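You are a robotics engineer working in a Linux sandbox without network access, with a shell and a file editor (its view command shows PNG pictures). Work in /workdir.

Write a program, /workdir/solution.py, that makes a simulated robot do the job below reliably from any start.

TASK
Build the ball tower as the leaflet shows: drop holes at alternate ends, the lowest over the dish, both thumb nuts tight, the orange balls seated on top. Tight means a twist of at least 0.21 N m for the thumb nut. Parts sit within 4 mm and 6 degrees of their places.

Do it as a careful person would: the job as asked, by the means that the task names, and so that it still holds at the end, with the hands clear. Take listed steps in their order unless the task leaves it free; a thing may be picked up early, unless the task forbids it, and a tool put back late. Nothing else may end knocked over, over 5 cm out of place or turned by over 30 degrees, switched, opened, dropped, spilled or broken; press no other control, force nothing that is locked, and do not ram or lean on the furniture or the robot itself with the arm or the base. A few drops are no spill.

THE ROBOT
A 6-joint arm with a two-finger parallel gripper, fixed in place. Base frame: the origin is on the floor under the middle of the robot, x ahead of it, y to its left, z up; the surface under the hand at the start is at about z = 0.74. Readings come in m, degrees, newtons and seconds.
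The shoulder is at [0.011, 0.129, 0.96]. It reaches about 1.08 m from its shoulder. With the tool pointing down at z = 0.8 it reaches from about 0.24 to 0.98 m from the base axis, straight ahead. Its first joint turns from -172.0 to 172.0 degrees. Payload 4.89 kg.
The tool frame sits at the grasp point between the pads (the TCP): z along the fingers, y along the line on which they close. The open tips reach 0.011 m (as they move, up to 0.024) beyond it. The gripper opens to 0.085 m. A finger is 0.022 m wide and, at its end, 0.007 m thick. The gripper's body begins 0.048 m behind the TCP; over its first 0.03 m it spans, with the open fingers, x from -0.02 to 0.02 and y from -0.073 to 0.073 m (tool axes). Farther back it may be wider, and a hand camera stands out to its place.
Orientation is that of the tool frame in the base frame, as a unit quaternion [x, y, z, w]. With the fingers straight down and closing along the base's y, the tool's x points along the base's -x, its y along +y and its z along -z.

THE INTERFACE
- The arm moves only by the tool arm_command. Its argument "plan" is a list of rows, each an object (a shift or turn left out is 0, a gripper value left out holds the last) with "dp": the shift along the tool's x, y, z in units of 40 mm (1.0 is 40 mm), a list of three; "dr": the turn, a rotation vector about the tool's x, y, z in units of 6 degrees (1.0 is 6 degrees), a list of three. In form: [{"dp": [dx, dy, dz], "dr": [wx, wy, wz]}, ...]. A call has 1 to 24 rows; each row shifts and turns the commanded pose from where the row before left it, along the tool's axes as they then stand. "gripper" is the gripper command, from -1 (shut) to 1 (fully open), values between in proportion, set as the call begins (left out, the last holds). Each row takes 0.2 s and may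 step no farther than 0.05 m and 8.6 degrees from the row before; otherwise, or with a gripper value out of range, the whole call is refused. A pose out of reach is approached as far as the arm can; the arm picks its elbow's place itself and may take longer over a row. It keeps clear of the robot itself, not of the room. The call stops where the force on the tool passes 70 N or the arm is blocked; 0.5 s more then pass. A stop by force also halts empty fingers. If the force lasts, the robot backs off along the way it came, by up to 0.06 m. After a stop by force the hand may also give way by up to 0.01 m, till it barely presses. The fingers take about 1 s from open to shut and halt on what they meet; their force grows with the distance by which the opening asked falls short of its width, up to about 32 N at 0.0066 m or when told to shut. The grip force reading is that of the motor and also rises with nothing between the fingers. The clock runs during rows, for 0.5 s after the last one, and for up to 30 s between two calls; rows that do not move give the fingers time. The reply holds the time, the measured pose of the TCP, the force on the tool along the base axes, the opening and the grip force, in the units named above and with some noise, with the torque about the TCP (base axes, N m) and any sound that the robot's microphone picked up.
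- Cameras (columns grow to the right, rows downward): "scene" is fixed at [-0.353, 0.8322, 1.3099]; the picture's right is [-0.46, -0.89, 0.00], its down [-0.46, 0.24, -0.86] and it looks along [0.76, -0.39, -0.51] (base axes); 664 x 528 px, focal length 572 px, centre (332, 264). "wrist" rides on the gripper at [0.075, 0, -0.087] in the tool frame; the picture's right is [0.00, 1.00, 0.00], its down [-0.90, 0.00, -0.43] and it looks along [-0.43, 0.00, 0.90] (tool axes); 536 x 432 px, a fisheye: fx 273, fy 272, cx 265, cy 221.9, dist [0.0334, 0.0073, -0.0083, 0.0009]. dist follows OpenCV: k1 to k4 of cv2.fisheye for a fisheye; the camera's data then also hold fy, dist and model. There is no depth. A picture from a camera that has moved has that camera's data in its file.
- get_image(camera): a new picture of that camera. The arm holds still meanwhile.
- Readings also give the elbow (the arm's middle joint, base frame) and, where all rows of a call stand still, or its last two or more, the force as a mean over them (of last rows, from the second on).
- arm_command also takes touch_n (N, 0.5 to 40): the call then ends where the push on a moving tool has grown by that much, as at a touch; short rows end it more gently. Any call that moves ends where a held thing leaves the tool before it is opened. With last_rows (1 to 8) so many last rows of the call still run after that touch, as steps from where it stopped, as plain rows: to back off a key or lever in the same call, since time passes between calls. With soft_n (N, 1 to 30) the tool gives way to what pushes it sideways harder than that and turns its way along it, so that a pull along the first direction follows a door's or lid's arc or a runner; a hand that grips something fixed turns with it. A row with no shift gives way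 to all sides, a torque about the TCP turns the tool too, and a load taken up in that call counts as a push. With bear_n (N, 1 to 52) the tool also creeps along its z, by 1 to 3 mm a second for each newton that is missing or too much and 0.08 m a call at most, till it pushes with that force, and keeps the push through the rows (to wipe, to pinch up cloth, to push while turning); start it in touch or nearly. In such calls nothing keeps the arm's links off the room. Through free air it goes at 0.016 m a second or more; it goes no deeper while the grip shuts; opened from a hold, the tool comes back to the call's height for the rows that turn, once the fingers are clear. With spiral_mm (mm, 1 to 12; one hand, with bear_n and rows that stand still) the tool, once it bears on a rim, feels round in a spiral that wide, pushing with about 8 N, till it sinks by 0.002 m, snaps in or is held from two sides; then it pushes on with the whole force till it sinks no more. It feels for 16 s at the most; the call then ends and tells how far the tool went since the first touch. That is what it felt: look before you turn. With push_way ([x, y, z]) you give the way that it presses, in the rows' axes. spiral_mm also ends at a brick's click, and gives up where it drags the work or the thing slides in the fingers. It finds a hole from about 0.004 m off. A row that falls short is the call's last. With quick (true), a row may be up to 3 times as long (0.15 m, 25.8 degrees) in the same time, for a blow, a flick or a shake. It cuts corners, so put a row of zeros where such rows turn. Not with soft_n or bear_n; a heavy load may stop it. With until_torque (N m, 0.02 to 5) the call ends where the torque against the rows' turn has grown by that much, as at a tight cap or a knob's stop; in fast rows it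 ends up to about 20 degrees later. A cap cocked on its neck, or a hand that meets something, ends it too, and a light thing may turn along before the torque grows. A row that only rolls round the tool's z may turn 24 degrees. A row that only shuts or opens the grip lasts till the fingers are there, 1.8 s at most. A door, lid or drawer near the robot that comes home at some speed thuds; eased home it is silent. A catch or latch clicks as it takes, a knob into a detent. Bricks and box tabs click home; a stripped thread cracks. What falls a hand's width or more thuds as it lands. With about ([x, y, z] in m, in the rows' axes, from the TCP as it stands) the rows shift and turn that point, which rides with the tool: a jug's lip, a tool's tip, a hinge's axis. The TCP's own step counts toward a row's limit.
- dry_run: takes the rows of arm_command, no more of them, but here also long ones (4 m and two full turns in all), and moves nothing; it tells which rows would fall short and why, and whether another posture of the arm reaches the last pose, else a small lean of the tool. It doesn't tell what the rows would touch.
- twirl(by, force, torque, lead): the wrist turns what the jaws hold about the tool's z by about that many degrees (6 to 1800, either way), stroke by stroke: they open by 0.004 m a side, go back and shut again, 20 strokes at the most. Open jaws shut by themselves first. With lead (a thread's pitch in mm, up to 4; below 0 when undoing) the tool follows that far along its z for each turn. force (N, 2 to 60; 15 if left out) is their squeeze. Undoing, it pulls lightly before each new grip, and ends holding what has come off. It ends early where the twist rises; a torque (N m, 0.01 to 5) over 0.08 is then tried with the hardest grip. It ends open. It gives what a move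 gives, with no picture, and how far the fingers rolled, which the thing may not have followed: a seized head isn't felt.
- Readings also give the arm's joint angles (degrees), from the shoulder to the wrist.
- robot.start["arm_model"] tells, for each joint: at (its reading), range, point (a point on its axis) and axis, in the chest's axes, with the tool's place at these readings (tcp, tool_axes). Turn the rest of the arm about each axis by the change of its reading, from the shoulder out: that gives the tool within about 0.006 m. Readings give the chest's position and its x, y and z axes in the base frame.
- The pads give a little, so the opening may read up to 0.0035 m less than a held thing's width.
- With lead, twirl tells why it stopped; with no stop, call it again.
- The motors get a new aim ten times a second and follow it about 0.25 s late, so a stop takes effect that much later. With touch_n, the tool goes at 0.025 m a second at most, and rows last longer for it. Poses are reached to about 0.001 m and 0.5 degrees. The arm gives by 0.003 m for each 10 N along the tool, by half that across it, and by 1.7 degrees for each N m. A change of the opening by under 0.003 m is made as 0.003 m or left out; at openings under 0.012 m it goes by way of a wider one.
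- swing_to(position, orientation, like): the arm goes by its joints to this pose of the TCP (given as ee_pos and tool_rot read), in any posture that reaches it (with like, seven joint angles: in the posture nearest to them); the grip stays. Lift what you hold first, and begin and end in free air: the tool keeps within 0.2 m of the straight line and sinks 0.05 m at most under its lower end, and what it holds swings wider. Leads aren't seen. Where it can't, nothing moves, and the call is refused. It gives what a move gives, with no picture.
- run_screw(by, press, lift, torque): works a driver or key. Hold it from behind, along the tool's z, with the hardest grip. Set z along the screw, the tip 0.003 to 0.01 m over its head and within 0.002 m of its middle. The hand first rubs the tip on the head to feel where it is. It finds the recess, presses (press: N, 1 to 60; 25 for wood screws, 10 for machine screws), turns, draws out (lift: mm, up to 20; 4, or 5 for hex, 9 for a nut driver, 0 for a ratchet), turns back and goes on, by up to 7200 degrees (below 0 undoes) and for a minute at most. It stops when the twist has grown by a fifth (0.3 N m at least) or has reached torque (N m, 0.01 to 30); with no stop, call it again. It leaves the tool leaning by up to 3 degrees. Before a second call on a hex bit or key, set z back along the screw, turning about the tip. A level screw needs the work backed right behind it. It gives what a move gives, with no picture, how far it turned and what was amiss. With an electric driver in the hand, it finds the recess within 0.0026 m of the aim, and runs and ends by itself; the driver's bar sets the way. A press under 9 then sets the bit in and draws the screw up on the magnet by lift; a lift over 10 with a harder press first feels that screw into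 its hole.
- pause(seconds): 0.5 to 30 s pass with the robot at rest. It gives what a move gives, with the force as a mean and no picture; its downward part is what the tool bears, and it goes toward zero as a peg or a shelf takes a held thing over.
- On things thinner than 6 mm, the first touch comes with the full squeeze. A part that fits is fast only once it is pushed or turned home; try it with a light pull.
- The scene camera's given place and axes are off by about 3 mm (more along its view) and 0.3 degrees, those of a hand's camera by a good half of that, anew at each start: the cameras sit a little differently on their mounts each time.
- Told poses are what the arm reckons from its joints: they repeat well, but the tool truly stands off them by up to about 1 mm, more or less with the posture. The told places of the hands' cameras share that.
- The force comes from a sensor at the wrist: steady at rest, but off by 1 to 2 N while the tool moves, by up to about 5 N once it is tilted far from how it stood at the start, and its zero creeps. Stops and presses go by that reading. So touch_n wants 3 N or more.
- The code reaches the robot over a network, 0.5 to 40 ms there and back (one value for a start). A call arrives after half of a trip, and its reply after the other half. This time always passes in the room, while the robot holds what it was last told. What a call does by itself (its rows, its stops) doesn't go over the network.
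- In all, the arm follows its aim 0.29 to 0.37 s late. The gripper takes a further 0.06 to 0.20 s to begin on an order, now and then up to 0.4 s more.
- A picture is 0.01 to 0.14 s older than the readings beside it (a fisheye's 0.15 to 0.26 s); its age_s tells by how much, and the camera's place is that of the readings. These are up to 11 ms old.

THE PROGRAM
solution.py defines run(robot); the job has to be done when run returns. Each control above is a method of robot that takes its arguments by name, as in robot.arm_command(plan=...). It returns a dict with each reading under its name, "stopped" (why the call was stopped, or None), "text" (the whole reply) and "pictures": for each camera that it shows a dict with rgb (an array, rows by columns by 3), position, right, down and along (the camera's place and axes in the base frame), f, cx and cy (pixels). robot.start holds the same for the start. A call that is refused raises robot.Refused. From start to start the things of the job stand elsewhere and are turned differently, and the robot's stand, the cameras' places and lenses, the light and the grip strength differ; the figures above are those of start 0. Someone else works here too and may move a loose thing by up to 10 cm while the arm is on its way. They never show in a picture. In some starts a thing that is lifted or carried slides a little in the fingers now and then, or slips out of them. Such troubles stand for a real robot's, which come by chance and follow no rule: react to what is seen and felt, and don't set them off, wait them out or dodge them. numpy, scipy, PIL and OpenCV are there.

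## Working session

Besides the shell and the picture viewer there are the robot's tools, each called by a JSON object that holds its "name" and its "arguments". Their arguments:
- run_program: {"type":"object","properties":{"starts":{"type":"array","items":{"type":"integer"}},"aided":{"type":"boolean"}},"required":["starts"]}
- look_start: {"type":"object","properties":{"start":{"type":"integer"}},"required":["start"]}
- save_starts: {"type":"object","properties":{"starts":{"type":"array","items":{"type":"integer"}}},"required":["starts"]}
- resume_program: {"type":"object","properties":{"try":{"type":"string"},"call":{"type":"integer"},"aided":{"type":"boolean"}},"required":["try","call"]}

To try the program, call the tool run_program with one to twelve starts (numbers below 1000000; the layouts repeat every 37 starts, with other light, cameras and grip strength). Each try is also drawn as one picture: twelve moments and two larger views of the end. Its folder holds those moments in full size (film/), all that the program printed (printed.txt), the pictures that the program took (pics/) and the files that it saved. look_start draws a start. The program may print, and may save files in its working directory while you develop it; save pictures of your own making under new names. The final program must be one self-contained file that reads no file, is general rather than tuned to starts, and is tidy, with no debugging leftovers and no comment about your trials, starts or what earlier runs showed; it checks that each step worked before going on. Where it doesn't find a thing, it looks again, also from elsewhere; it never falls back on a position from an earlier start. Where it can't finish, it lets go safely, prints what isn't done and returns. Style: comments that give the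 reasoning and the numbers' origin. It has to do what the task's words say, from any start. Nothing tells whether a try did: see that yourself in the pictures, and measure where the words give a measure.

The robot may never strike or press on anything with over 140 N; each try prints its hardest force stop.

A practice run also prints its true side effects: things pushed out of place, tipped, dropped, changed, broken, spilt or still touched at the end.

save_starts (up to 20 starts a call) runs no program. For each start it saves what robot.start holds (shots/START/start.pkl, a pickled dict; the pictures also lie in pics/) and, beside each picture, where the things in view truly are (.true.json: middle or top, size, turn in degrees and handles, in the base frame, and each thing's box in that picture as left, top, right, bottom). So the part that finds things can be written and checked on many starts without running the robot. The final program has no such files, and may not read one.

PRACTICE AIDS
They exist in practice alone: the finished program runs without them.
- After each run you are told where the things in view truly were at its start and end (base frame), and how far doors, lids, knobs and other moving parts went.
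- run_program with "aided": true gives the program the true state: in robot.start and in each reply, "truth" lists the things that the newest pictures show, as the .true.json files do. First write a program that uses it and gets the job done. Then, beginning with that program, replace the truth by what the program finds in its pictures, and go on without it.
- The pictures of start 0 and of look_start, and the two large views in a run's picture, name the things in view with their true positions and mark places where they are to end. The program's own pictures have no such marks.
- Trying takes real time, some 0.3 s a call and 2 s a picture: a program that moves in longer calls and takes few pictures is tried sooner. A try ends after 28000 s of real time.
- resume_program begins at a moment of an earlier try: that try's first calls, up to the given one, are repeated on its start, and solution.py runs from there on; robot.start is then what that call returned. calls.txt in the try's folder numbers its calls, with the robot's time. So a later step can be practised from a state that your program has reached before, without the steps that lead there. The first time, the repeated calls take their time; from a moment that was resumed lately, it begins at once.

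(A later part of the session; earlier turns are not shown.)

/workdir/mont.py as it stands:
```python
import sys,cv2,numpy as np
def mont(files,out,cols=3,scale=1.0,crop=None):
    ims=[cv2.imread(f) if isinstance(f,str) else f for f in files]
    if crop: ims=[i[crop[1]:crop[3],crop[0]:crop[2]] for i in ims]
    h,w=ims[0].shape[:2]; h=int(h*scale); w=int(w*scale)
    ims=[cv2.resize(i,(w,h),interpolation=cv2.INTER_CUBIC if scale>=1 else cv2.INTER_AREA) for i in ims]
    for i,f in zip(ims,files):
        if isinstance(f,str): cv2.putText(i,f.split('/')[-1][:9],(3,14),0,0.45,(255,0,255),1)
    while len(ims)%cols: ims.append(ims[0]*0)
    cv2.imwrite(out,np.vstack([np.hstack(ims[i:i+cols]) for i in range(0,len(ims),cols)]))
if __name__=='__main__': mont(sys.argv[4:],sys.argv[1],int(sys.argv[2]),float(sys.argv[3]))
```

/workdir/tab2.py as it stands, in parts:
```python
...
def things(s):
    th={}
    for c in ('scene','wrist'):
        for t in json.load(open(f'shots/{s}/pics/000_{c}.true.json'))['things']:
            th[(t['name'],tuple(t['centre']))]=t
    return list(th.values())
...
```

View /workdir/v/a.png

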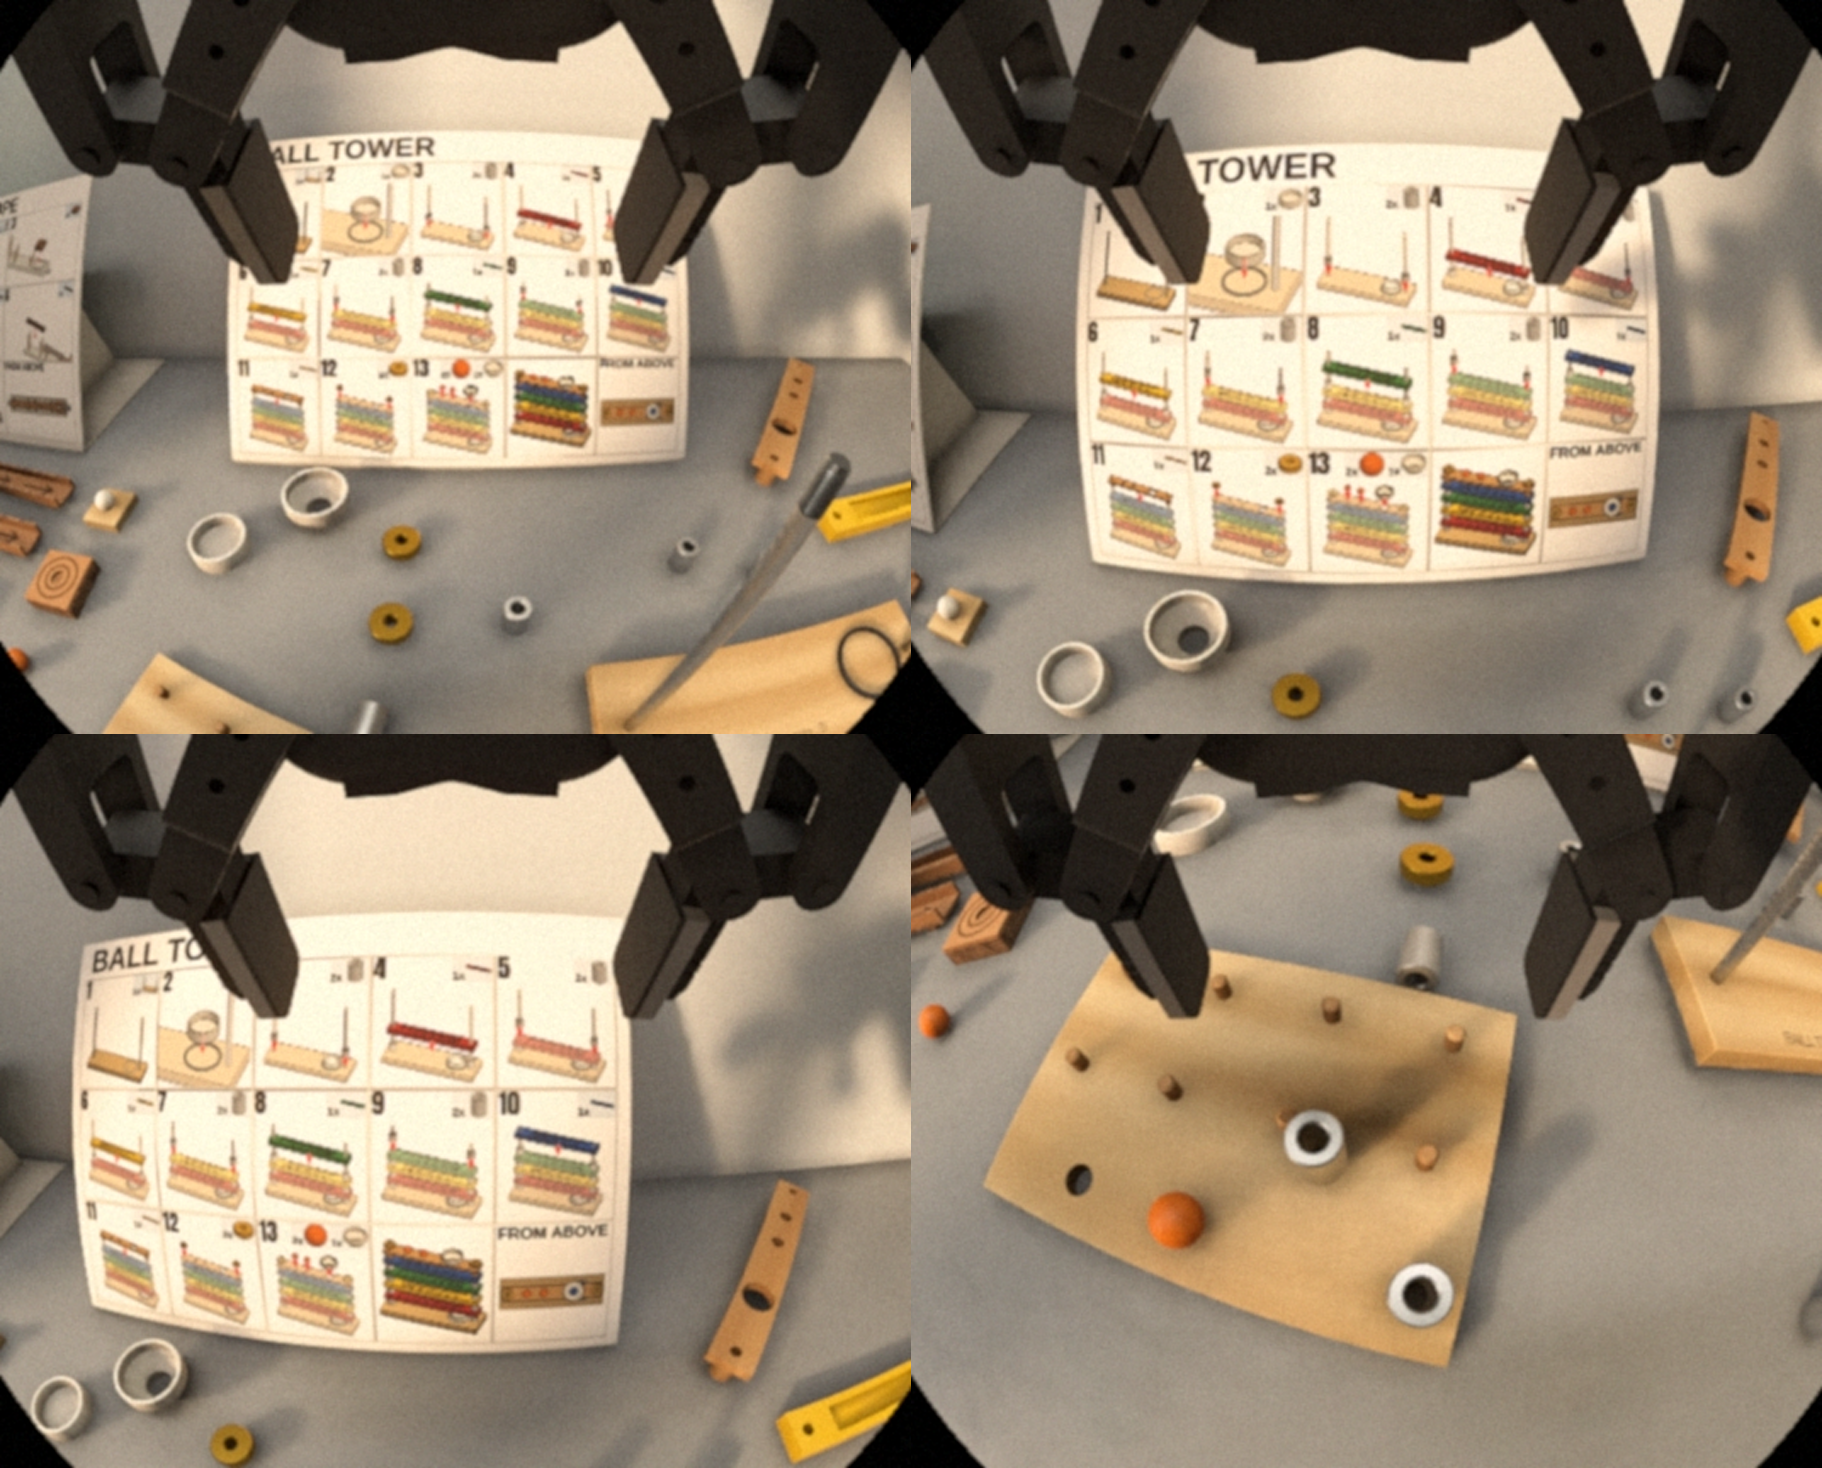

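```bash
cd /workdir
cat > cam.py <<'E'
import json,cv2,numpy as np
def load(f):
    d=json.load(open(f.replace('.png','.json'))); d['rgb']=cv2.imread(f)[:,:,::-1].copy(); return d
def proj(d,P):
    R=np.array([d['right'],d['down'],d['along']]); c=(np.asarray(P)-np.array(d['position']))@R.T
    if d.get('model')=='fisheye':
        r=np.hypot(c[...,0],c[...,1]); t=np.arctan2(r,c[...,2]); k=d['dist']; t2=t*t
        s=t*(1+t2*(k[0]+t2*(k[1]+t2*(k[2]+t2*k[3]))))/np.maximum(r,1e-9)
        return np.stack([d['cx']+d['f']*s*c[...,0],d['cy']+d['fy']*s*c[...,1]],-1)
    return np.stack([d['cx']+d['f']*c[...,0]/c[...,2],d['cy']+d['f']*c[...,1]/c[...,2]],-1)
def plane(d,o,u,v,L,W,res,grid=True):
    a=(np.arange(int(L/res))+.5)*res-L/2; b=(np.arange(int(W/res))+.5)*res-W/2
    P=np.array(o)+a[None,:,None]*np.array(u)+b[:,None,None]*np.array(v)
    uv=proj(d,P).astype(np.float32)
    im=cv2.remap(d['rgb'],uv[...,0],uv[...,1],cv2.INTER_CUBIC)[:,:,::-1].copy()
    if grid:
        for k in range(-int(L*50),int(L*50)+1):
            x=int((k*0.01+L/2)/res); cv2.line(im,(x,0),(x,14 if k%5==0 else 7),(255,255,255),1)
        for k in range(-int(W*50),int(W*50)+1):
            y=int((k*0.01+W/2)/res); cv2.line(im,(0,y),(14 if k%5==0 else 7,y),(255,255,255),1)
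    return im
def ortho(d,c,z,yaw,L,W,res,grid=True):
    a=np.radians(yaw); return plane(d,[c[0],c[1],z],[np.cos(a),np.sin(a),0],[np.sin(a),-np.cos(a),0],L,W,res,grid)
E
python3 - <<'E'
from cam import *
L=lambda n: load(f'runs/004_start0/pics/{n}_wrist.png')
r=0.0002
a=[ortho(L('006'),[.54,.079],.755,-59,.26,.05,r),ortho(L('012'),[.682,.116],.755,133,.26,.05,r),ortho(L('017'),[.837,.509],.768,-178,.26,.05,r),ortho(L('002'),[.527,.424],.755,-46,.26,.09,r)]
b=np.hstack([ortho(L('036'),[.259,.52],.772,0,.04,.06,r),ortho(L('036'),[.269,.573],.772,0,.04,.06,r),ortho(L('031'),[.351,.789],.756,0,.06,.06,r),ortho(L('027'),[.44,.67],.75,0,.12,.06,r)])
b=cv2.resize(b,(a[0].shape[1],b.shape[0]))
cv2.imwrite('v/a.png',np.vstack(a+[b]))
E
```

```text
(no output)
```

View /workdir/v/a.png

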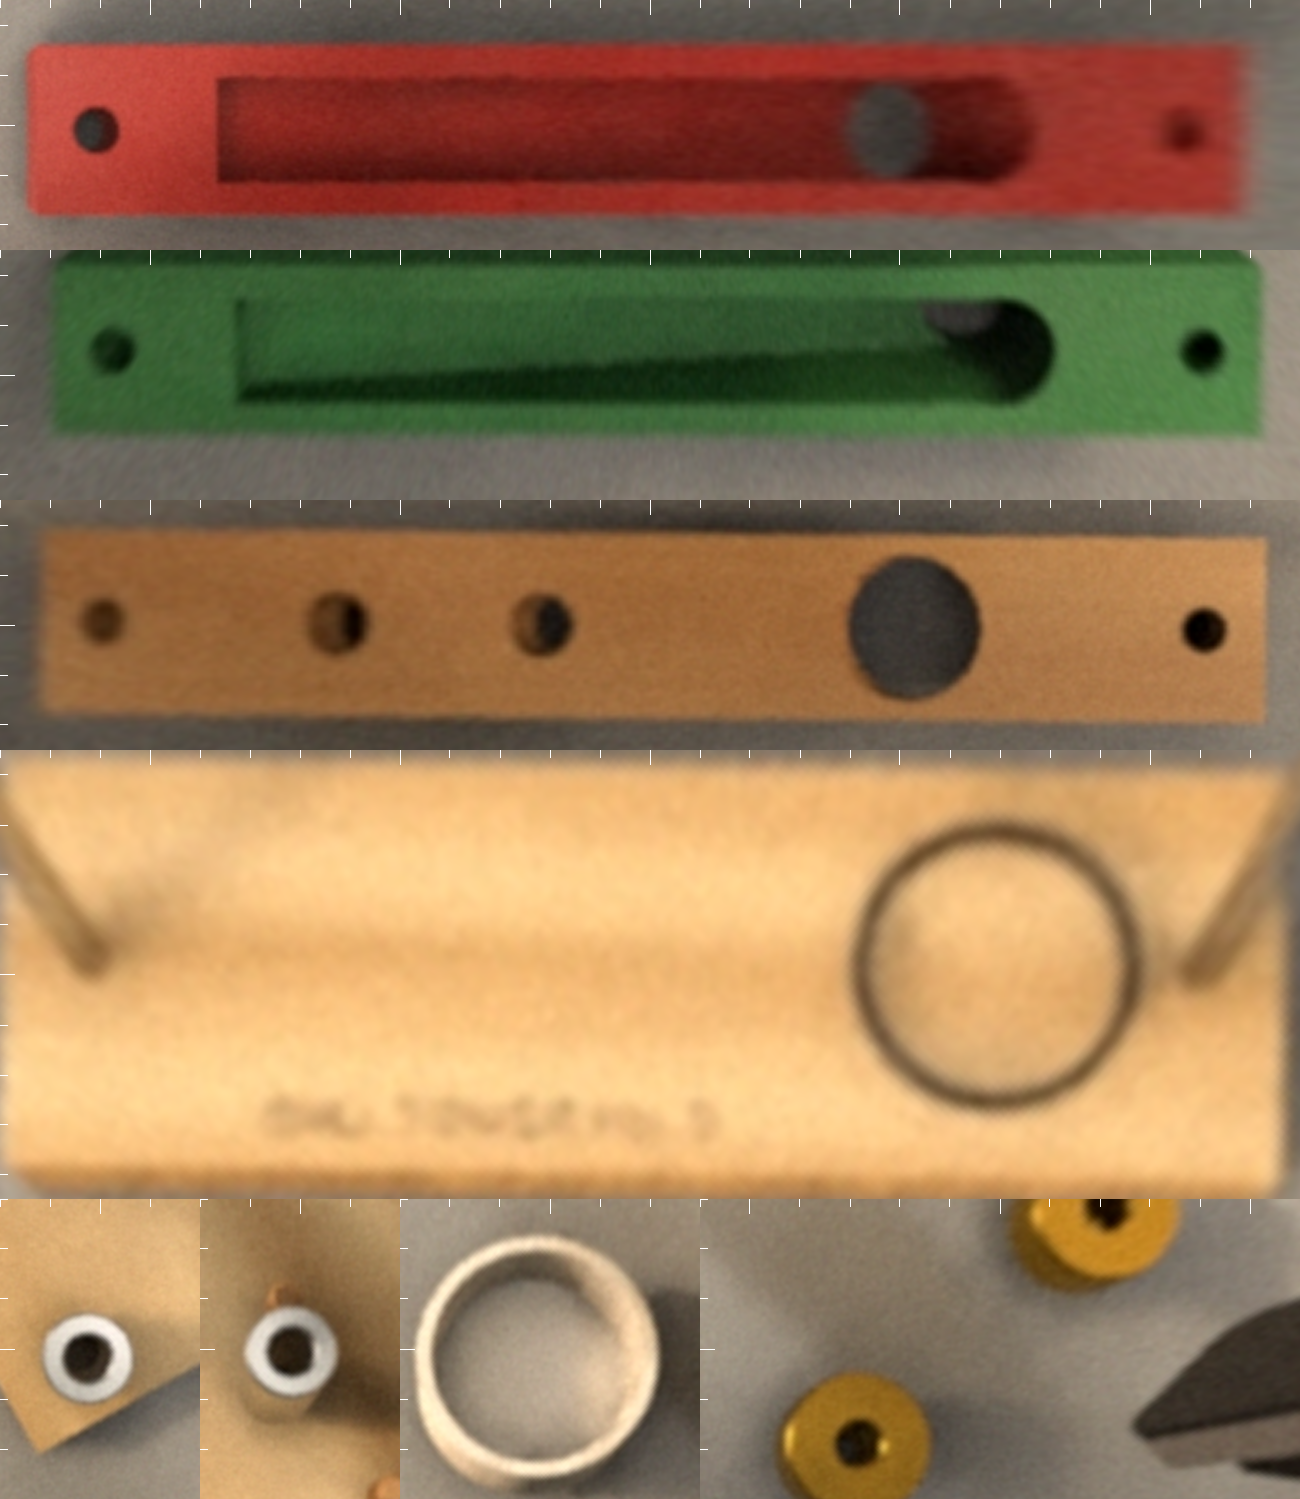

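```bash
cd /workdir; cat > x0.py <<'E'
import numpy as np, os, time, pickle
from scipy.spatial.transform import Rotation as Rot
def down(az, lean=0, side=0):
    a=np.radians(az); x=np.array([np.cos(a),np.sin(a),0]); z=np.array([0,0,-1.]); y=np.cross(z,x)
    return np.column_stack([x,y,z])@Rot.from_rotvec([0,np.radians(lean),0]).as_matrix()@Rot.from_rotvec([np.radians(side),0,0]).as_matrix()
class X:
    def __init__(s,robot): s.robot=robot; s.r=robot.start
    def pose(s): return np.array(s.r['ee_pos']), Rot.from_quat(s.r['tool_rot']).as_matrix()
    def show(s,tag):
        r=s.r; print(tag,r['time_s'],r['ee_pos'],'F',r['contact_force'],'T',r['torque'],'gap',r['finger_gap'],r['grasp_force'],r['stopped'],[l for l in r['text'].split('\n') if l.split(':')[0] not in ('time_s','ee_pos','tool_rot','contact_force','torque','finger_gap','grasp_force','joint angles','elbow','chest position','chest axes')])
    def cmd(s,tag='',**k):
        s.r=s.robot.arm_command(**k); s.show(tag); return s.r
    def go(s,p,R=None,still=2,step=0.04,tag=None,**k):
        p0,R0=s.pose(); p=np.array(p,float)
        if R is None: R=s.R
        s.R=R
        w=Rot.from_matrix(R0.T@R).as_rotvec()
        n=int(max(1,np.ceil(np.linalg.norm(p-p0)/step),np.ceil(np.degrees(np.linalg.norm(w))/8)))
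        rows=[]
        for i in range(n):
            Ri=R0@Rot.from_rotvec(w*i/n).as_matrix()
            rows.append({'dp':(Ri.T@(p-p0)/n/0.04).tolist(),'dr':(np.degrees(w)/n/6).tolist()})
        rows+=[{'dp':[0,0,0]}]*still
        for i in range(0,len(rows),24):
            s.r=s.robot.arm_command(plan=rows[i:i+24],**k)
        p1,R1=s.pose()
        if tag: s.show(tag+' err %s %s'%(np.round((p1-p)*1000,1),np.round(np.degrees(Rot.from_matrix(R1.T@R).as_rotvec()),2)))
    def over(s,p,R,h=1.03,**k):
        p0,R0=s.pose()
        s.go([p0[0],p0[1],h],R0,0); s.go([p[0],p[1],h],R,0); s.go(p,R,**k)
    def grip(s,w,n=5,tag='grip'):
        s.cmd(tag,plan=[{'dp':[0,0,0]}]*n,gripper=float(np.clip(w/0.085*2-1,-1,1)))
    def pic(s,c='wrist'):
        r=s.robot.get_image(camera=c); return r
    def truth(s,name,near=None):
        t=[t for t in s.pic('scene')['truth'] if t['name'].startswith(name)]
        if near is not None: t=sorted(t,key=lambda t:np.hypot(t['centre'][0]-near[0],t['centre'][1]-near[1]))[:1]
        print('truth',[(q['name'],q['centre'],q['yaw'],q['tilt']) for q in t]); return t
E
cat > solution.py <<'E'
import sys; sys.path.insert(0,'/workdir')
from x0 import *
def run(robot):
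    x=X(robot)
    c=np.array([.527,.424]); u=np.array([np.cos(np.radians(-46)),np.sin(np.radians(-46))])
    A=c+0.108*u; B=c-0.108*u
    R=down(224)
    x.go([.4,.4,1.03],R,0,tag='a')
    for i in range(3): x.cmd('zero',plan=[{'dp':[0,0,0]}])
    x.go([*A,1.0],R,4,tag='rod'); x.pic()
    R2=down(224,-30); x.go([A[0]+.02,A[1]+.02,0.995],R2,4,tag='rod'); x.pic()
    x.over([.448,.323,.80],R,tag='o'); x.grip(0.04); x.pic()
    x.go([.448,.323,.768],tag='d'); x.pic(); x.grip(0); x.go([.448,.323,.82],tag='u',still=4); x.pic()
    x.over([*A,1.0],R,tag='o',still=4); x.pic()
    x.go([*A,0.94],touch_n=4,tag='thread'); x.pic(); x.pic('scene')
    x.grip(0.03); x.go([*A,1.02]); x.truth('metal',A); x.truth('tower')
E
```

```text
(no output)
```

{"name": "run_program", "arguments": {"starts": [0], "aided": true}}

```text
start 0: the program ran to its end; ended at 32 s after 29 calls; force stops 0; side effects: none; picture: runs/005_start0/film.png
truly, at the start (base frame, m): tower base middle [0.527, 0.424, 0.851], turned -46.0 degrees; catch dish middle [0.351, 0.789, 0.748], turned 38.0 degrees; metal spacer middle [0.359, 0.61, 0.748], turned 124.0 degrees; metal spacer middle [0.269, 0.573, 0.76], turned -137.0 degrees; red tower ramp middle [0.54, 0.079, 0.747], turned -59.0 degrees; metal spacer middle [0.362, 0.368, 0.752], turned -95.0 degrees; metal spacer middle [0.614, 0.477, 0.752], turned -74.0 degrees; yellow tower ramp middle [0.788, 0.355, 0.747], turned -44.0 degrees; metal spacer middle [0.471, 0.599, 0.752], turned 177.0 degrees; metal spacer middle [0.259, 0.52, 0.76], turned 31.0 degrees; green tower ramp middle [0.682, 0.116, 0.747], turned 133.0 degrees; metal spacer middle [0.587, 0.535, 0.752], turned -3.0 degrees; metal spacer middle [0.448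, 0.323, 0.752], turned 173.0 degrees; blue tower ramp middle [0.724, 0.226, 0.747], turned 129.0 degrees; top bar middle [0.837, 0.509, 0.754], turned -178.0 degrees; orange ball middle [0.16, 0.778, 0.749], turned 72.0 degrees
truly, at the end (base frame, m): tower base middle [0.527, 0.424, 0.851], turned -46.0 degrees; catch dish middle [0.351, 0.789, 0.748], turned 38.0 degrees; metal spacer middle [0.359, 0.61, 0.748], turned 124.0 degrees; metal spacer middle [0.269, 0.573, 0.76], turned -137.0 degrees; red tower ramp middle [0.54, 0.079, 0.747], turned -59.0 degrees; metal spacer middle [0.362, 0.368, 0.752], turned -95.0 degrees; metal spacer middle [0.614, 0.477, 0.752], turned -74.0 degrees; yellow tower ramp middle [0.788, 0.355, 0.747], turned -44.0 degrees; metal spacer middle [0.471, 0.599, 0.752], turned 177.0 degrees; metal spacer middle [0.259, 0.52, 0.76], turned 31.0 degrees; green tower ramp middle [0.682, 0.116, 0.747], turned 133.0 degrees; metal spacer middle [0.587, 0.535, 0.752], turned -3.0 degrees; metal spacer middle [0.601, 0.346, 0.773], turned 152.0 degrees; blue tower ramp middle [0.724, 0.226, 0.747], turned 129.0 degrees; top bar middle [0.837, 0.509, 0.754], turned -178.0 degrees; orange ball middle [0.16, 0.778, 0.749], turned 72.0 degrees
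0.1] T [-0.06, -0.01, 0.0] gap 0.0852 0.0 None ['mean force: [0.19, 0.36, -0.15]', "joints allow a turn about the tool's z of: [190.0, -150.0]"]
rod err [-0.5  0.2 -0.1] [ 0.01 -0.15  0.26] 9.3 [0.6215, 0.3665, 0.9949] F [0.4, -0.6, 0.3] T [0.1, 0.09, 0.06] gap 0.0852 0.0 None ['mean force: [0.19, -0.46, 0.52]', "joints allow a turn about the tool's z of: [200.0, -150.0]"]
o err [-1.  -0.8 -0.8] [-0.21 -0.09 -0.31] 14.1 [0.447, 0.3222, 0.7992] F [0.3, 0.1, 0.4] T [0.01, 0.05, 0.03] gap 0.0852 0.0 None ['mean force: [0.69, 0.12, -0.51]', "joints allow a turn about the tool's z of: [190.0, -150.0]"]
grip 16.3 [0.447, 0.3222, 0.7992] F [0.3, -0.1, 0.1] T [0.03, 0.03, 0.02] gap 0.0404 0.0 None ['mean force: [0.31, -0.04, 0.0]', "joints allow a turn about the tool's z of: [190.0, -150.0]"]
d err [-0.1 -0.1 -0.3] [ 0.34 -0.23  0.16] 17.6 [0.4479, 0.3229, 0.7677] F [0.3, -0.4, 0.2] T [0.05, 0.03, 0.03] gap 0.0404 0.2 None ['mean force: [0.59, -0.06, -0.21]', "joints allow a turn about the tool's z of: [190.0, -150.0]"]
grip 19.9 [0.4479, 0.3229, 0.7678] F [0.2, 0.0, 0.2] T [0.0, 0.02, 0.03] gap 0.0176 31.5 None ['mean force: [0.26, -0.06, 0.15]', "joints allow a turn about the tool's z of: [190.0, -150.0]"]
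u err [-0.2  0.4  0.3] [-0.11 -0.04  0.16] 21.7 [0.4478, 0.3234, 0.8203] F [0.3, 0.0, -1.1] T [0.01, 0.04, 0.02] gap 0.0176 31.6 None ['mean force: [0.07, -0.35, -0.7]', "joints allow a turn about the tool's z of: [190.0, -150.0]"]
o err [-0.   0.1  0.1] [0.02 0.26 0.16] 26.7 [0.602, 0.3464, 1.0001] F [0.4, -0.4, 0.2] T [0.05, 0.04, 0.02] gap 0.0176 31.8 None ['mean force: [0.48, -0.27, -0.22]', "joints allow a turn about the tool's z of: [190.0, -150.0]"]
thread err [ 0.4  0.2 32.9] [0.02 0.26 0.16] 28.8 [0.6024, 0.3465, 0.9729] F [0.4, -0.2, -0.3] T [0.03, 0.04, 0.01] gap 0.0176 31.5 stopped in row 2: the force on the tool changed by as much as was asked; the commanded pose now lies on the row's line, as far along as the tool got ["joints allow a turn about the tool's z of: [190.0, -150.0]", "stopped in row 2: the force on the tool changed by as much as was asked; the commanded pose now lies on the row's line, as far along as the tool got"]
grip 30.8 [0.6024, 0.3465, 0.973] F [0.4, -0.2, -0.1] T [0.02, 0.04, 0.01] gap 0.0296 0.0 None ['mean force: [0.29, -0.28, -0.14]', "joints allow a turn about the tool's z of: [190.0, -150.0]", 'heard: thud']
truth [('metal spacer', [0.601, 0.346, 0.773], 152.0, 0)]
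truth [('tower base', [0.527, 0.424, 0.851], -46.0, 0)]
```

```bash
cd /workdir; head -6 runs/005_start0/printed.txt | cut -c1-220; ls runs/005_start0/pics/*.png | xargs -n1 basename | tr '\n' ' '; python3 - <<'E'
import glob
from mont import mont
f=sorted(glob.glob('runs/005_start0/pics/*wrist.png'))[1:]
mont([f[i] for i in (0,1,3,4,5,6)],'v/a.png',3,2.2,(130,150,400,400))
E
```

```text
a err [-0.3  0.  -0.5] [0.02 0.26 0.05] 1.9 [0.3997, 0.4, 1.0295] F [0.2, -0.7, 0.3] T [0.11, 0.02, 0.02] gap 0.0852 0.0 None ["joints allow a turn about the tool's z of: [180.0, -160.0]"]
zero 2.7 [0.3999, 0.3997, 1.0295] F [0.7, -0.5, 0.4] T [0.08, 0.07, 0.02] gap 0.0852 0.1 None ['mean force: [0.48, -0.59, 0.26]', "joints allow a turn about the tool's z of: [180.0, -160.0]"]
zero 3.6 [0.3999, 0.3997, 1.0295] F [0.5, -0.8, 0.2] T [0.12, 0.06, 0.02] gap 0.0852 0.0 None ['mean force: [0.47, -0.55, 0.22]', "joints allow a turn about the tool's z of: [180.0, -160.0]"]
zero 4.4 [0.3999, 0.3997, 1.0295] F [0.6, -0.9, 0.4] T [0.15, 0.06, 0.02] gap 0.0852 0.1 None ['mean force: [0.5, -0.58, 0.21]', "joints allow a turn about the tool's z of: [180.0, -160.0]"]
rod err [0.5 0.7 0.3] [-0.06 -0.15 -0.1 ] 7.1 [0.6025, 0.347, 1.0003] F [-0.1, 0.4, -0.1] T [-0.06, -0.01, 0.0] gap 0.0852 0.0 None ['mean force: [0.19, 0.36, -0.15]', "joints allow a turn about the tool's z of: [190.0, 
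rod err [-0.5  0.2 -0.1] [ 0.01 -0.15  0.26] 9.3 [0.6215, 0.3665, 0.9949] F [0.4, -0.6, 0.3] T [0.1, 0.09, 0.06] gap 0.0852 0.0 None ['mean force: [0.19, -0.46, 0.52]', "joints allow a turn about the tool's z of: [200.0,
000_scene.png 000_wrist.png 007_wrist.png 009_wrist.png 015_wrist.png 017_wrist.png 021_wrist.png 026_wrist.png 028_wrist.png 029_scene.png 032_scene.png 033_scene.png 
```

View /workdir/v/a.png

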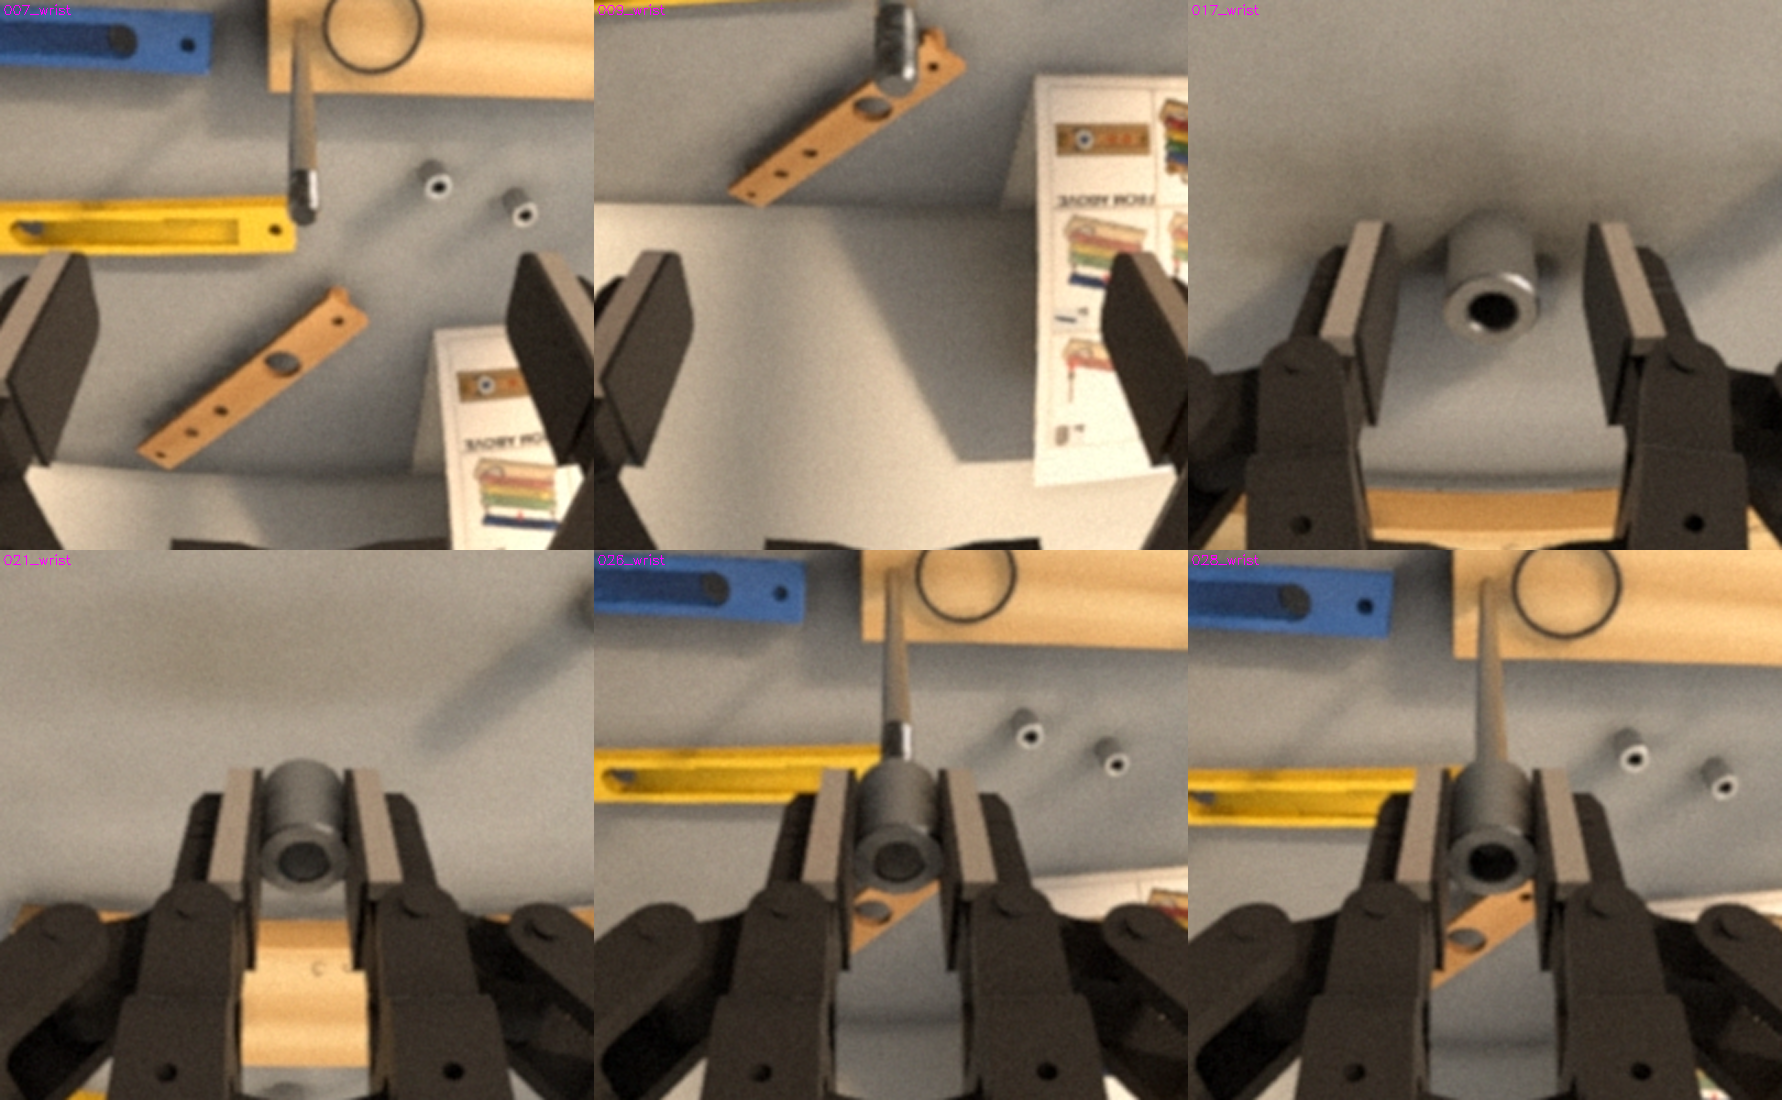

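```bash
cd /workdir
sed -i "s/'chest position','chest axes')\])/'chest position','chest axes') and not l.startswith(('joints allow','stopped'))])/; s/r\['stopped'\],\[l/(r['stopped'] or '')[:60],[l/" x0.py
cat > solution.py <<'E'
import sys; sys.path.insert(0,'/workdir')
from x0 import *
def run(robot):
    x=X(robot)
    c=np.array([.5265,.424]); u=np.array([np.cos(np.radians(-46)),np.sin(np.radians(-46))])
    A=c+0.108*u; B=c-0.108*u
    R=down(224)
    def spacer(p,rod,z=.768,Rp=R):
        x.grip(0.03,1,None) if 0 else None
        x.over([*p,z+.03],Rp,gripper=-0.25); x.go([*p,z]); x.grip(0)
        x.over([*rod,1.0],R); x.go([*rod,0.95],touch_n=8,tag='thread'); x.grip(0.03,3); x.go([*rod,1.0],still=0)
    def ramp(p,yaw,zs,flip):
        v=np.array([np.cos(np.radians(yaw)),np.sin(np.radians(yaw))])
        if v@u<0: v=-v; yaw+=180
        Rp=down(yaw+180); q=np.array(p)+0.015*v
        x.over([*q,.80],Rp,gripper=0.15); x.go([*q,.766]); x.grip(0); x.go([*q,.80],tag='lift',still=4); x.pic()
        q=c+0.015*u
        x.over([*q,1.0],down(134),still=4,tag='over'); x.pic()
        x.go([*q,0.96],touch_n=6,tag='thread')
        x.go([*q,zs+0.026+0.02],step=.02,tag='down'); x.go([*q,zs+0.02],touch_n=5,tag='seat')
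        x.grip(0.05,3); x.go([*q,1.0],still=2); x.pic()
    spacer([.448,.323],A); spacer([.362,.368],B)
    ramp([.54,.079],-59,.785,0)
    x.truth('red'); x.truth('tower')
    spacer([.614,.477],A); spacer([.587,.535],B)
    ramp([.682,.116],133,.824,0)
    x.truth('green'); x.truth('tower')
    spacer([.471,.599],A); spacer([.259,.52],B,.779)
    ramp([.724,.226],129,.863,0)
    x.truth('blue'); x.truth('tower')
    spacer([.269,.573],A,.782)
E
```

```text
(no output)
```

{"name": "run_program", "arguments": {"starts": [0], "aided": true}}

```text
start 0: the program ran to its end; ended at 213 s after 134 calls; force stops 2, the hardest at 97 N; side effects: slope ball was pushed out of place; picture: runs/006_start0/film.png
truly, at the start (base frame, m): tower base middle [0.527, 0.424, 0.851], turned -46.0 degrees; catch dish middle [0.351, 0.789, 0.748], turned 38.0 degrees; metal spacer middle [0.359, 0.61, 0.748], turned 124.0 degrees; metal spacer middle [0.269, 0.573, 0.76], turned -137.0 degrees; red tower ramp middle [0.54, 0.079, 0.747], turned -59.0 degrees; metal spacer middle [0.362, 0.368, 0.752], turned -95.0 degrees; metal spacer middle [0.614, 0.477, 0.752], turned -74.0 degrees; yellow tower ramp middle [0.788, 0.355, 0.747], turned -44.0 degrees; metal spacer middle [0.471, 0.599, 0.752], turned 177.0 degrees; metal spacer middle [0.259, 0.52, 0.76], turned 31.0 degrees; green tower ramp middle [0.682, 0.116, 0.747], turned 133.0 degrees; metal spacer middle [0.587, 0.535, 0.752], turned -3.0 degrees; metal spacer middle [0.448, 0.323, 0.752], turned 173.0 degrees; blue tower ramp middle [0.724, 0.226, 0.747], turned 129.0 degrees; top bar middle [0.837, 0.509, 0.754], turned -178.0 degrees; orange ball middle [0.16, 0.778, 0.749],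 turned 72.0 degrees
truly, at the end (base frame, m): tower base middle [0.38, 0.63, 0.851], turned 100.0 degrees; catch dish middle [0.351, 0.789, 0.748], turned 38.0 degrees; metal spacer middle [0.323, 0.637, 0.748], turned 115.0 degrees; metal spacer middle [0.597, 0.341, 0.752], turned -165.0 degrees; red tower ramp middle [0.379, 0.63, 0.792], turned 99.0 degrees; metal spacer middle [0.398, 0.524, 0.773], turned -23.0 degrees; metal spacer middle [0.614, 0.477, 0.752], turned -74.0 degrees; yellow tower ramp middle [0.788, 0.355, 0.747], turned -44.0 degrees; metal spacer middle [0.47, 0.599, 0.752], turned 177.0 degrees; metal spacer middle [0.578, 0.247, 0.748], turned -92.0 degrees; green tower ramp middle [0.379, 0.631, 0.954], turned -81.0 degrees; metal spacer middle [0.587, 0.535, 0.752], turned -70.0 degrees; metal spacer middle [0.361, 0.737, 0.773], turned -42.0 degrees; blue tower ramp middle [0.159, 0.918, 0.766], turned 71.0 degrees; top bar middle [0.837, 0.509, 0.754], turned -178.0 degrees; orange ball middle [0.16, 0.778, 0.749], turned 72.0 degrees
runk or arm so far: 81 N', 'stops so far: 3, the hardest at 97 N']
lift err [-0.4  0.1 -0.3] [ 0.1  -0.05  0.18] 177.7 [0.733, 0.2144, 0.7997] F [0.2, 0.2, -1.3] T [-0.02, 0.03, 0.0] gap 0.034 31.9  ['mean force: [0.16, 0.03, -1.02]', 'hardest press of base, trunk or arm so far: 81 N', 'stops so far: 3, the hardest at 97 N']
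over err [ 0.4 -0.   5. ] [ 0.18 -0.45 -0.05] 184.2 [0.5373, 0.4132, 1.005] F [0.1, -0.4, 10.9] T [-0.02, 0.2, 0.04] gap 0.034 31.7  ['mean force: [0.25, -0.33, 9.84]', 'hardest press of base, trunk or arm so far: 81 N', 'stops so far: 3, the hardest at 97 N']
thread err [ 0.4 -0.  44.9] [ 0.26  0.02 -0.05] 185.2 [0.5373, 0.4132, 1.0049] F [0.9, 0.2, 1.2] T [-0.2, -0.09, 0.02] gap 0.034 31.5 stopped in row 1: the force on the tool changed by as much a ['hardest press of base, trunk or arm so far: 81 N', 'stops so far: 3, the hardest at 97 N']
down err [ 1.4  2.2 38.3] [ 1.24 -0.9   0.2 ] 186.9 [0.5383, 0.4154, 0.9473] F [-2.1, 0.2, 1.4] T [0.29, 0.05, 0.0] gap 0.0428 26.9 stopped in row 6: the force on the tool passed its limit at  ['hardest press of base, trunk or arm so far: 81 N', 'stops so far: 4, the hardest at 97 N']
seat err [ 1.5  2.3 64.6] [ 1.49 -0.88  0.2 ] 187.9 [0.5384, 0.4155, 0.9476] F [-0.8, -0.8, 1.0] T [0.08, 0.01, 0.04] gap 0.0428 27.0 stopped in row 1: the force on the tool changed by as much a ['hardest press of base, trunk or arm so far: 81 N', 'stops so far: 4, the hardest at 97 N']
grip 190.2 [0.5381, 0.4166, 0.9478] F [0.0, 0.7, 0.1] T [-0.08, 0.0, 0.03] gap 0.05 0.1  ['mean force: [-0.05, 0.07, 0.18]', 'hardest press of base, trunk or arm so far: 81 N', 'stops so far: 4, the hardest at 97 N']
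truth [('blue tower ramp', [0.531, 0.423, 0.984], 133.0, 17)]
truth [('tower base', [0.526, 0.423, 0.851], -45.0, 0)]
grip 201.2 [0.2688, 0.5727, 0.7819] F [0.2, 0.5, 0.4] T [-0.08, 0.03, 0.02] gap 0.018 31.9  ['mean force: [0.55, 0.58, 0.24]', 'hardest press of base, trunk or arm so far: 81 N', 'stops so far: 4, the hardest at 97 N']
thread err [-0.1  0.2  0.5] [-0.19  0.17  0.31] 210.3 [0.6014, 0.3465, 0.9505] F [0.2, 0.1, 0.2] T [-0.01, 0.01, 0.02] gap 0.018 31.3  ['mean force: [0.38, 0.27, 0.04]', 'hardest press of base, trunk or arm so far: 81 N', 'stops so far: 4, the hardest at 97 N']
grip 212.0 [0.6014, 0.3465, 0.9505] F [0.3, -0.1, 0.3] T [0.03, 0.04, 0.03] gap 0.0296 0.2  ['mean force: [0.28, 0.13, 0.26]', 'heard: thud', 'hardest press of base, trunk or arm so far: 81 N', 'stops so far: 4, the hardest at 97 N']
```

```bash
cd /workdir; cut -c1-230 runs/006_start0/printed.txt | sed "s/, 'hardest.*//; s/'mean force/'mf/" | head -32
```

```text
grip 9.1 [0.4486, 0.3223, 0.7682] F [-0.1, 0.1, 0.2] T [-0.03, -0.02, 0.02] gap 0.0176 31.5  ['mf: [0.14, 0.13, 0.27]']
thread err [ 0.5  0.5 -0.3] [0.11 0.04 0.16] 16.9 [0.602, 0.3468, 0.9497] F [0.6, -0.4, 0.5] T [-0.02, 0.08, 0.0] gap 0.0176 31.5  ['mf: [0.43, -1.1, 0.38]']
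grip 18.6 [0.602, 0.3468, 0.9497] F [0.2, -0.1, -0.1] T [0.01, 0.02, 0.01] gap 0.0296 0.0  ['mf: [0.25, -0.14, -0.09]', 'heard: thud']
grip 28.3 [0.3625, 0.3685, 0.7678] F [0.4, -0.2, -0.1] T [0.02, 0.02, 0.02] gap 0.018 31.6  ['mf: [0.18, -0.06, -0.04]']
thread err [0.8 0.7 0. ] [-0.04  0.11  0.05] 36.3 [0.4523, 0.5024, 0.95] F [1.8, 1.6, -0.1] T [-0.07, 0.06, 0.03] gap 0.018 31.3  ['mf: [1.71, 1.28, -0.01]']
grip 37.7 [0.4509, 0.5018, 0.9501] F [0.9, 0.3, 0.2] T [-0.03, 0.13, 0.03] gap 0.0296 0.0  ['mf: [0.82, 0.24, -0.24]', 'heard: thud']
grip 48.5 [0.5477, 0.0663, 0.7662] F [-0.3, -0.2, 0.5] T [0.16, 0.14, 0.07] gap 0.034 32.2  ['mf: [0.15, -0.03, 0.06]']
lift err [-0.2 -0.7  0.2] [ 0.17  0.3  -0.33] 50.2 [0.5475, 0.0654, 0.8002] F [0.2, 0.6, -1.0] T [-0.1, 0.03, 0.0] gap 0.034 31.8  ['mf: [-0.1, 0.41, -0.63]']
over err [ 0.4 -0.4 -0.6] [-0.23  0.35 -0.01] 56.3 [0.5373, 0.4128, 0.9994] F [0.2, 0.3, -0.7] T [-0.04, 0.02, 0.03] gap 0.034 32.0  ['mf: [0.17, 0.31, -0.8]']
thread err [ 0.6 -0.2 11.9] [0.15 0.06 0.1 ] 58.4 [0.5375, 0.413, 0.9719] F [0.2, 0.0, 1.1] T [0.0, -0.01, -0.13] gap 0.034 32.3 stopped in row 1: the force on the tool changed by as much a []
down err [0.1 0.9 0.1] [ 0.02 -0.26 -0.16] 61.1 [0.537, 0.4141, 0.8311] F [2.4, 2.4, 1.4] T [0.04, 0.1, -0.11] gap 0.036 16.0  ['mf: [2.56, 2.48, 1.63]']
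seat err [-0.   0.4  6.5] [ 0.12 -0.3  -0.16] 62.8 [0.5369, 0.4136, 0.8115] F [1.1, 0.6, -1.5] T [0.05, 0.09, 0.13] gap 0.036 16.5 stopped in row 2: the force on the tool changed by as much a []
grip 64.3 [0.5369, 0.4135, 0.8127] F [0.5, -0.2, -0.3] T [0.03, 0.06, 0.01] gap 0.05 0.0  ['mf: [0.14, -0.2, -0.54]']
truth [('red tower ramp', [0.527, 0.424, 0.814], -46.0, 6)]
truth [('tower base', [0.527, 0.424, 0.851], -46.0, 0)]
grip 76.7 [0.6187, 0.475, 0.7947] F [0.3, 0.1, 0.0] T [-0.02, 0.04, 0.0] gap 0.0 26.3  ['mf: [0.2, 0.1, -0.39]'
thread err [ 0.6  0.7 36.7] [-0.32 -0.13  0.05] 82.8 [0.6021, 0.347, 0.9867] F [0.5, 0.0, 0.7] T [0.01, 0.05, 0.04] gap 0.0 25.4 stopped in row 1: the force on the tool changed by as much a ['hardest press of base, trunk or arm so
grip 84.7 [0.6021, 0.347, 0.9867] F [0.3, 0.1, 0.5] T [0.01, 0.06, 0.03] gap 0.03 0.1  ['mf: [0.27, -0.03, 0.34]'
grip 93.7 [0.5878, 0.5372, 0.7749] F [1.6, 3.2, 12.2] T [0.03, 0.0, 0.03] gap 0.018 31.8  ['mf: [1.39, 1.79, 8.29]', 'the forearm leant on something, up to 36 N'
thread err [-0.3  0.1 37. ] [ 0.24 -0.28  0.05] 99.6 [0.4512, 0.5018, 0.987] F [0.2, 0.3, 0.8] T [-0.01, -0.02, 0.02] gap 0.0 25.8 stopped in row 1: the force on the tool changed by as much a ['hardest press of base, trunk or arm 
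grip 101.5 [0.4512, 0.5018, 0.987] F [0.4, -0.3, 0.3] T [0.03, 0.06, 0.02] gap 0.03 0.0  ['mf: [0.28, -0.18, 0.18]'
grip 112.1 [0.6921, 0.105, 0.7663] F [0.6, -0.6, 0.4] T [0.02, 0.03, 0.01] gap 0.034 32.0  ['mf: [0.39, -0.3, 0.74]'
lift err [-0.5 -0.  -0.2] [-0.05 -0.11 -0.18] 113.8 [0.6917, 0.105, 0.7998] F [-0.1, 0.2, -0.6] T [-0.02, -0.03, 0.02] gap 0.034 32.2  ['mf: [-0.19, 0.09, -0.62]'
over err [-0.2  0.2  0.4] [0.  0.  0.1] 119.8 [0.5367, 0.4134, 1.0004] F [0.0, 0.5, -0.3] T [-0.07, -0.02, 0.02] gap 0.034 31.4  ['mf: [0.24, 0.51, -0.38]'
thread err [ 0.3  0.1 28.7] [0.04 0.11 0.1 ] 121.3 [0.5372, 0.4133, 0.9887] F [0.6, 0.3, 0.4] T [-0.08, 0.07, -0.01] gap 0.034 31.4 stopped in row 2: the force on the tool changed by as much a ['hardest press of base, trunk or arm
down err [ 2.   1.8 48.6] [ 1.69 -0.72 -0.16] 123.2 [0.5389, 0.415, 0.9186] F [-3.2, 0.1, 3.4] T [0.01, 0.04, 0.06] gap 0.0476 11.5 stopped in row 7: the force on the tool passed its limit at  ['hardest press of base, trunk or arm
seat err [ 2.2  1.9 74.8] [ 1.73 -0.61 -0.16] 124.2 [0.5391, 0.4151, 0.9188] F [-0.9, -1.7, 0.6] T [-0.01, 0.01, 0.03] gap 0.0476 11.8 stopped in row 1: the force on the tool changed by as much a ['hardest press of base, trunk or 
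grip 126.1 [0.539, 0.4151, 0.9195] F [-1.2, -0.9, 1.2] T [0.02, 0.0, 0.03] gap 0.0504 0.1  ['mf: [-0.65, -0.96, 0.85]'
truth [('green tower ramp', [0.528, 0.424, 0.959], 133.0, 7)]
truth [('tower base', [0.526, 0.423, 0.851], -45.0, 0)]
grip 137.2 [0.4752, 0.6042, 0.797] F [0.1, 0.1, -0.7] T [0.0, 0.01, 0.04] gap 0.0 24.3  ['mf: [-0.06, 0.22, -0.47]', 'the forearm leant on something, up to 14 N'
thread err [ 0.7  0.2 36.7] [-0.19  0.17 -0.42] 144.1 [0.6022, 0.3465, 0.9867] F [1.1, 0.3, 0.7] T [-0.01, 0.06, 0.03] gap 0.0 21.6 stopped in row 1: the force on the tool changed by as much a ['hardest press of base, trunk or arm
```

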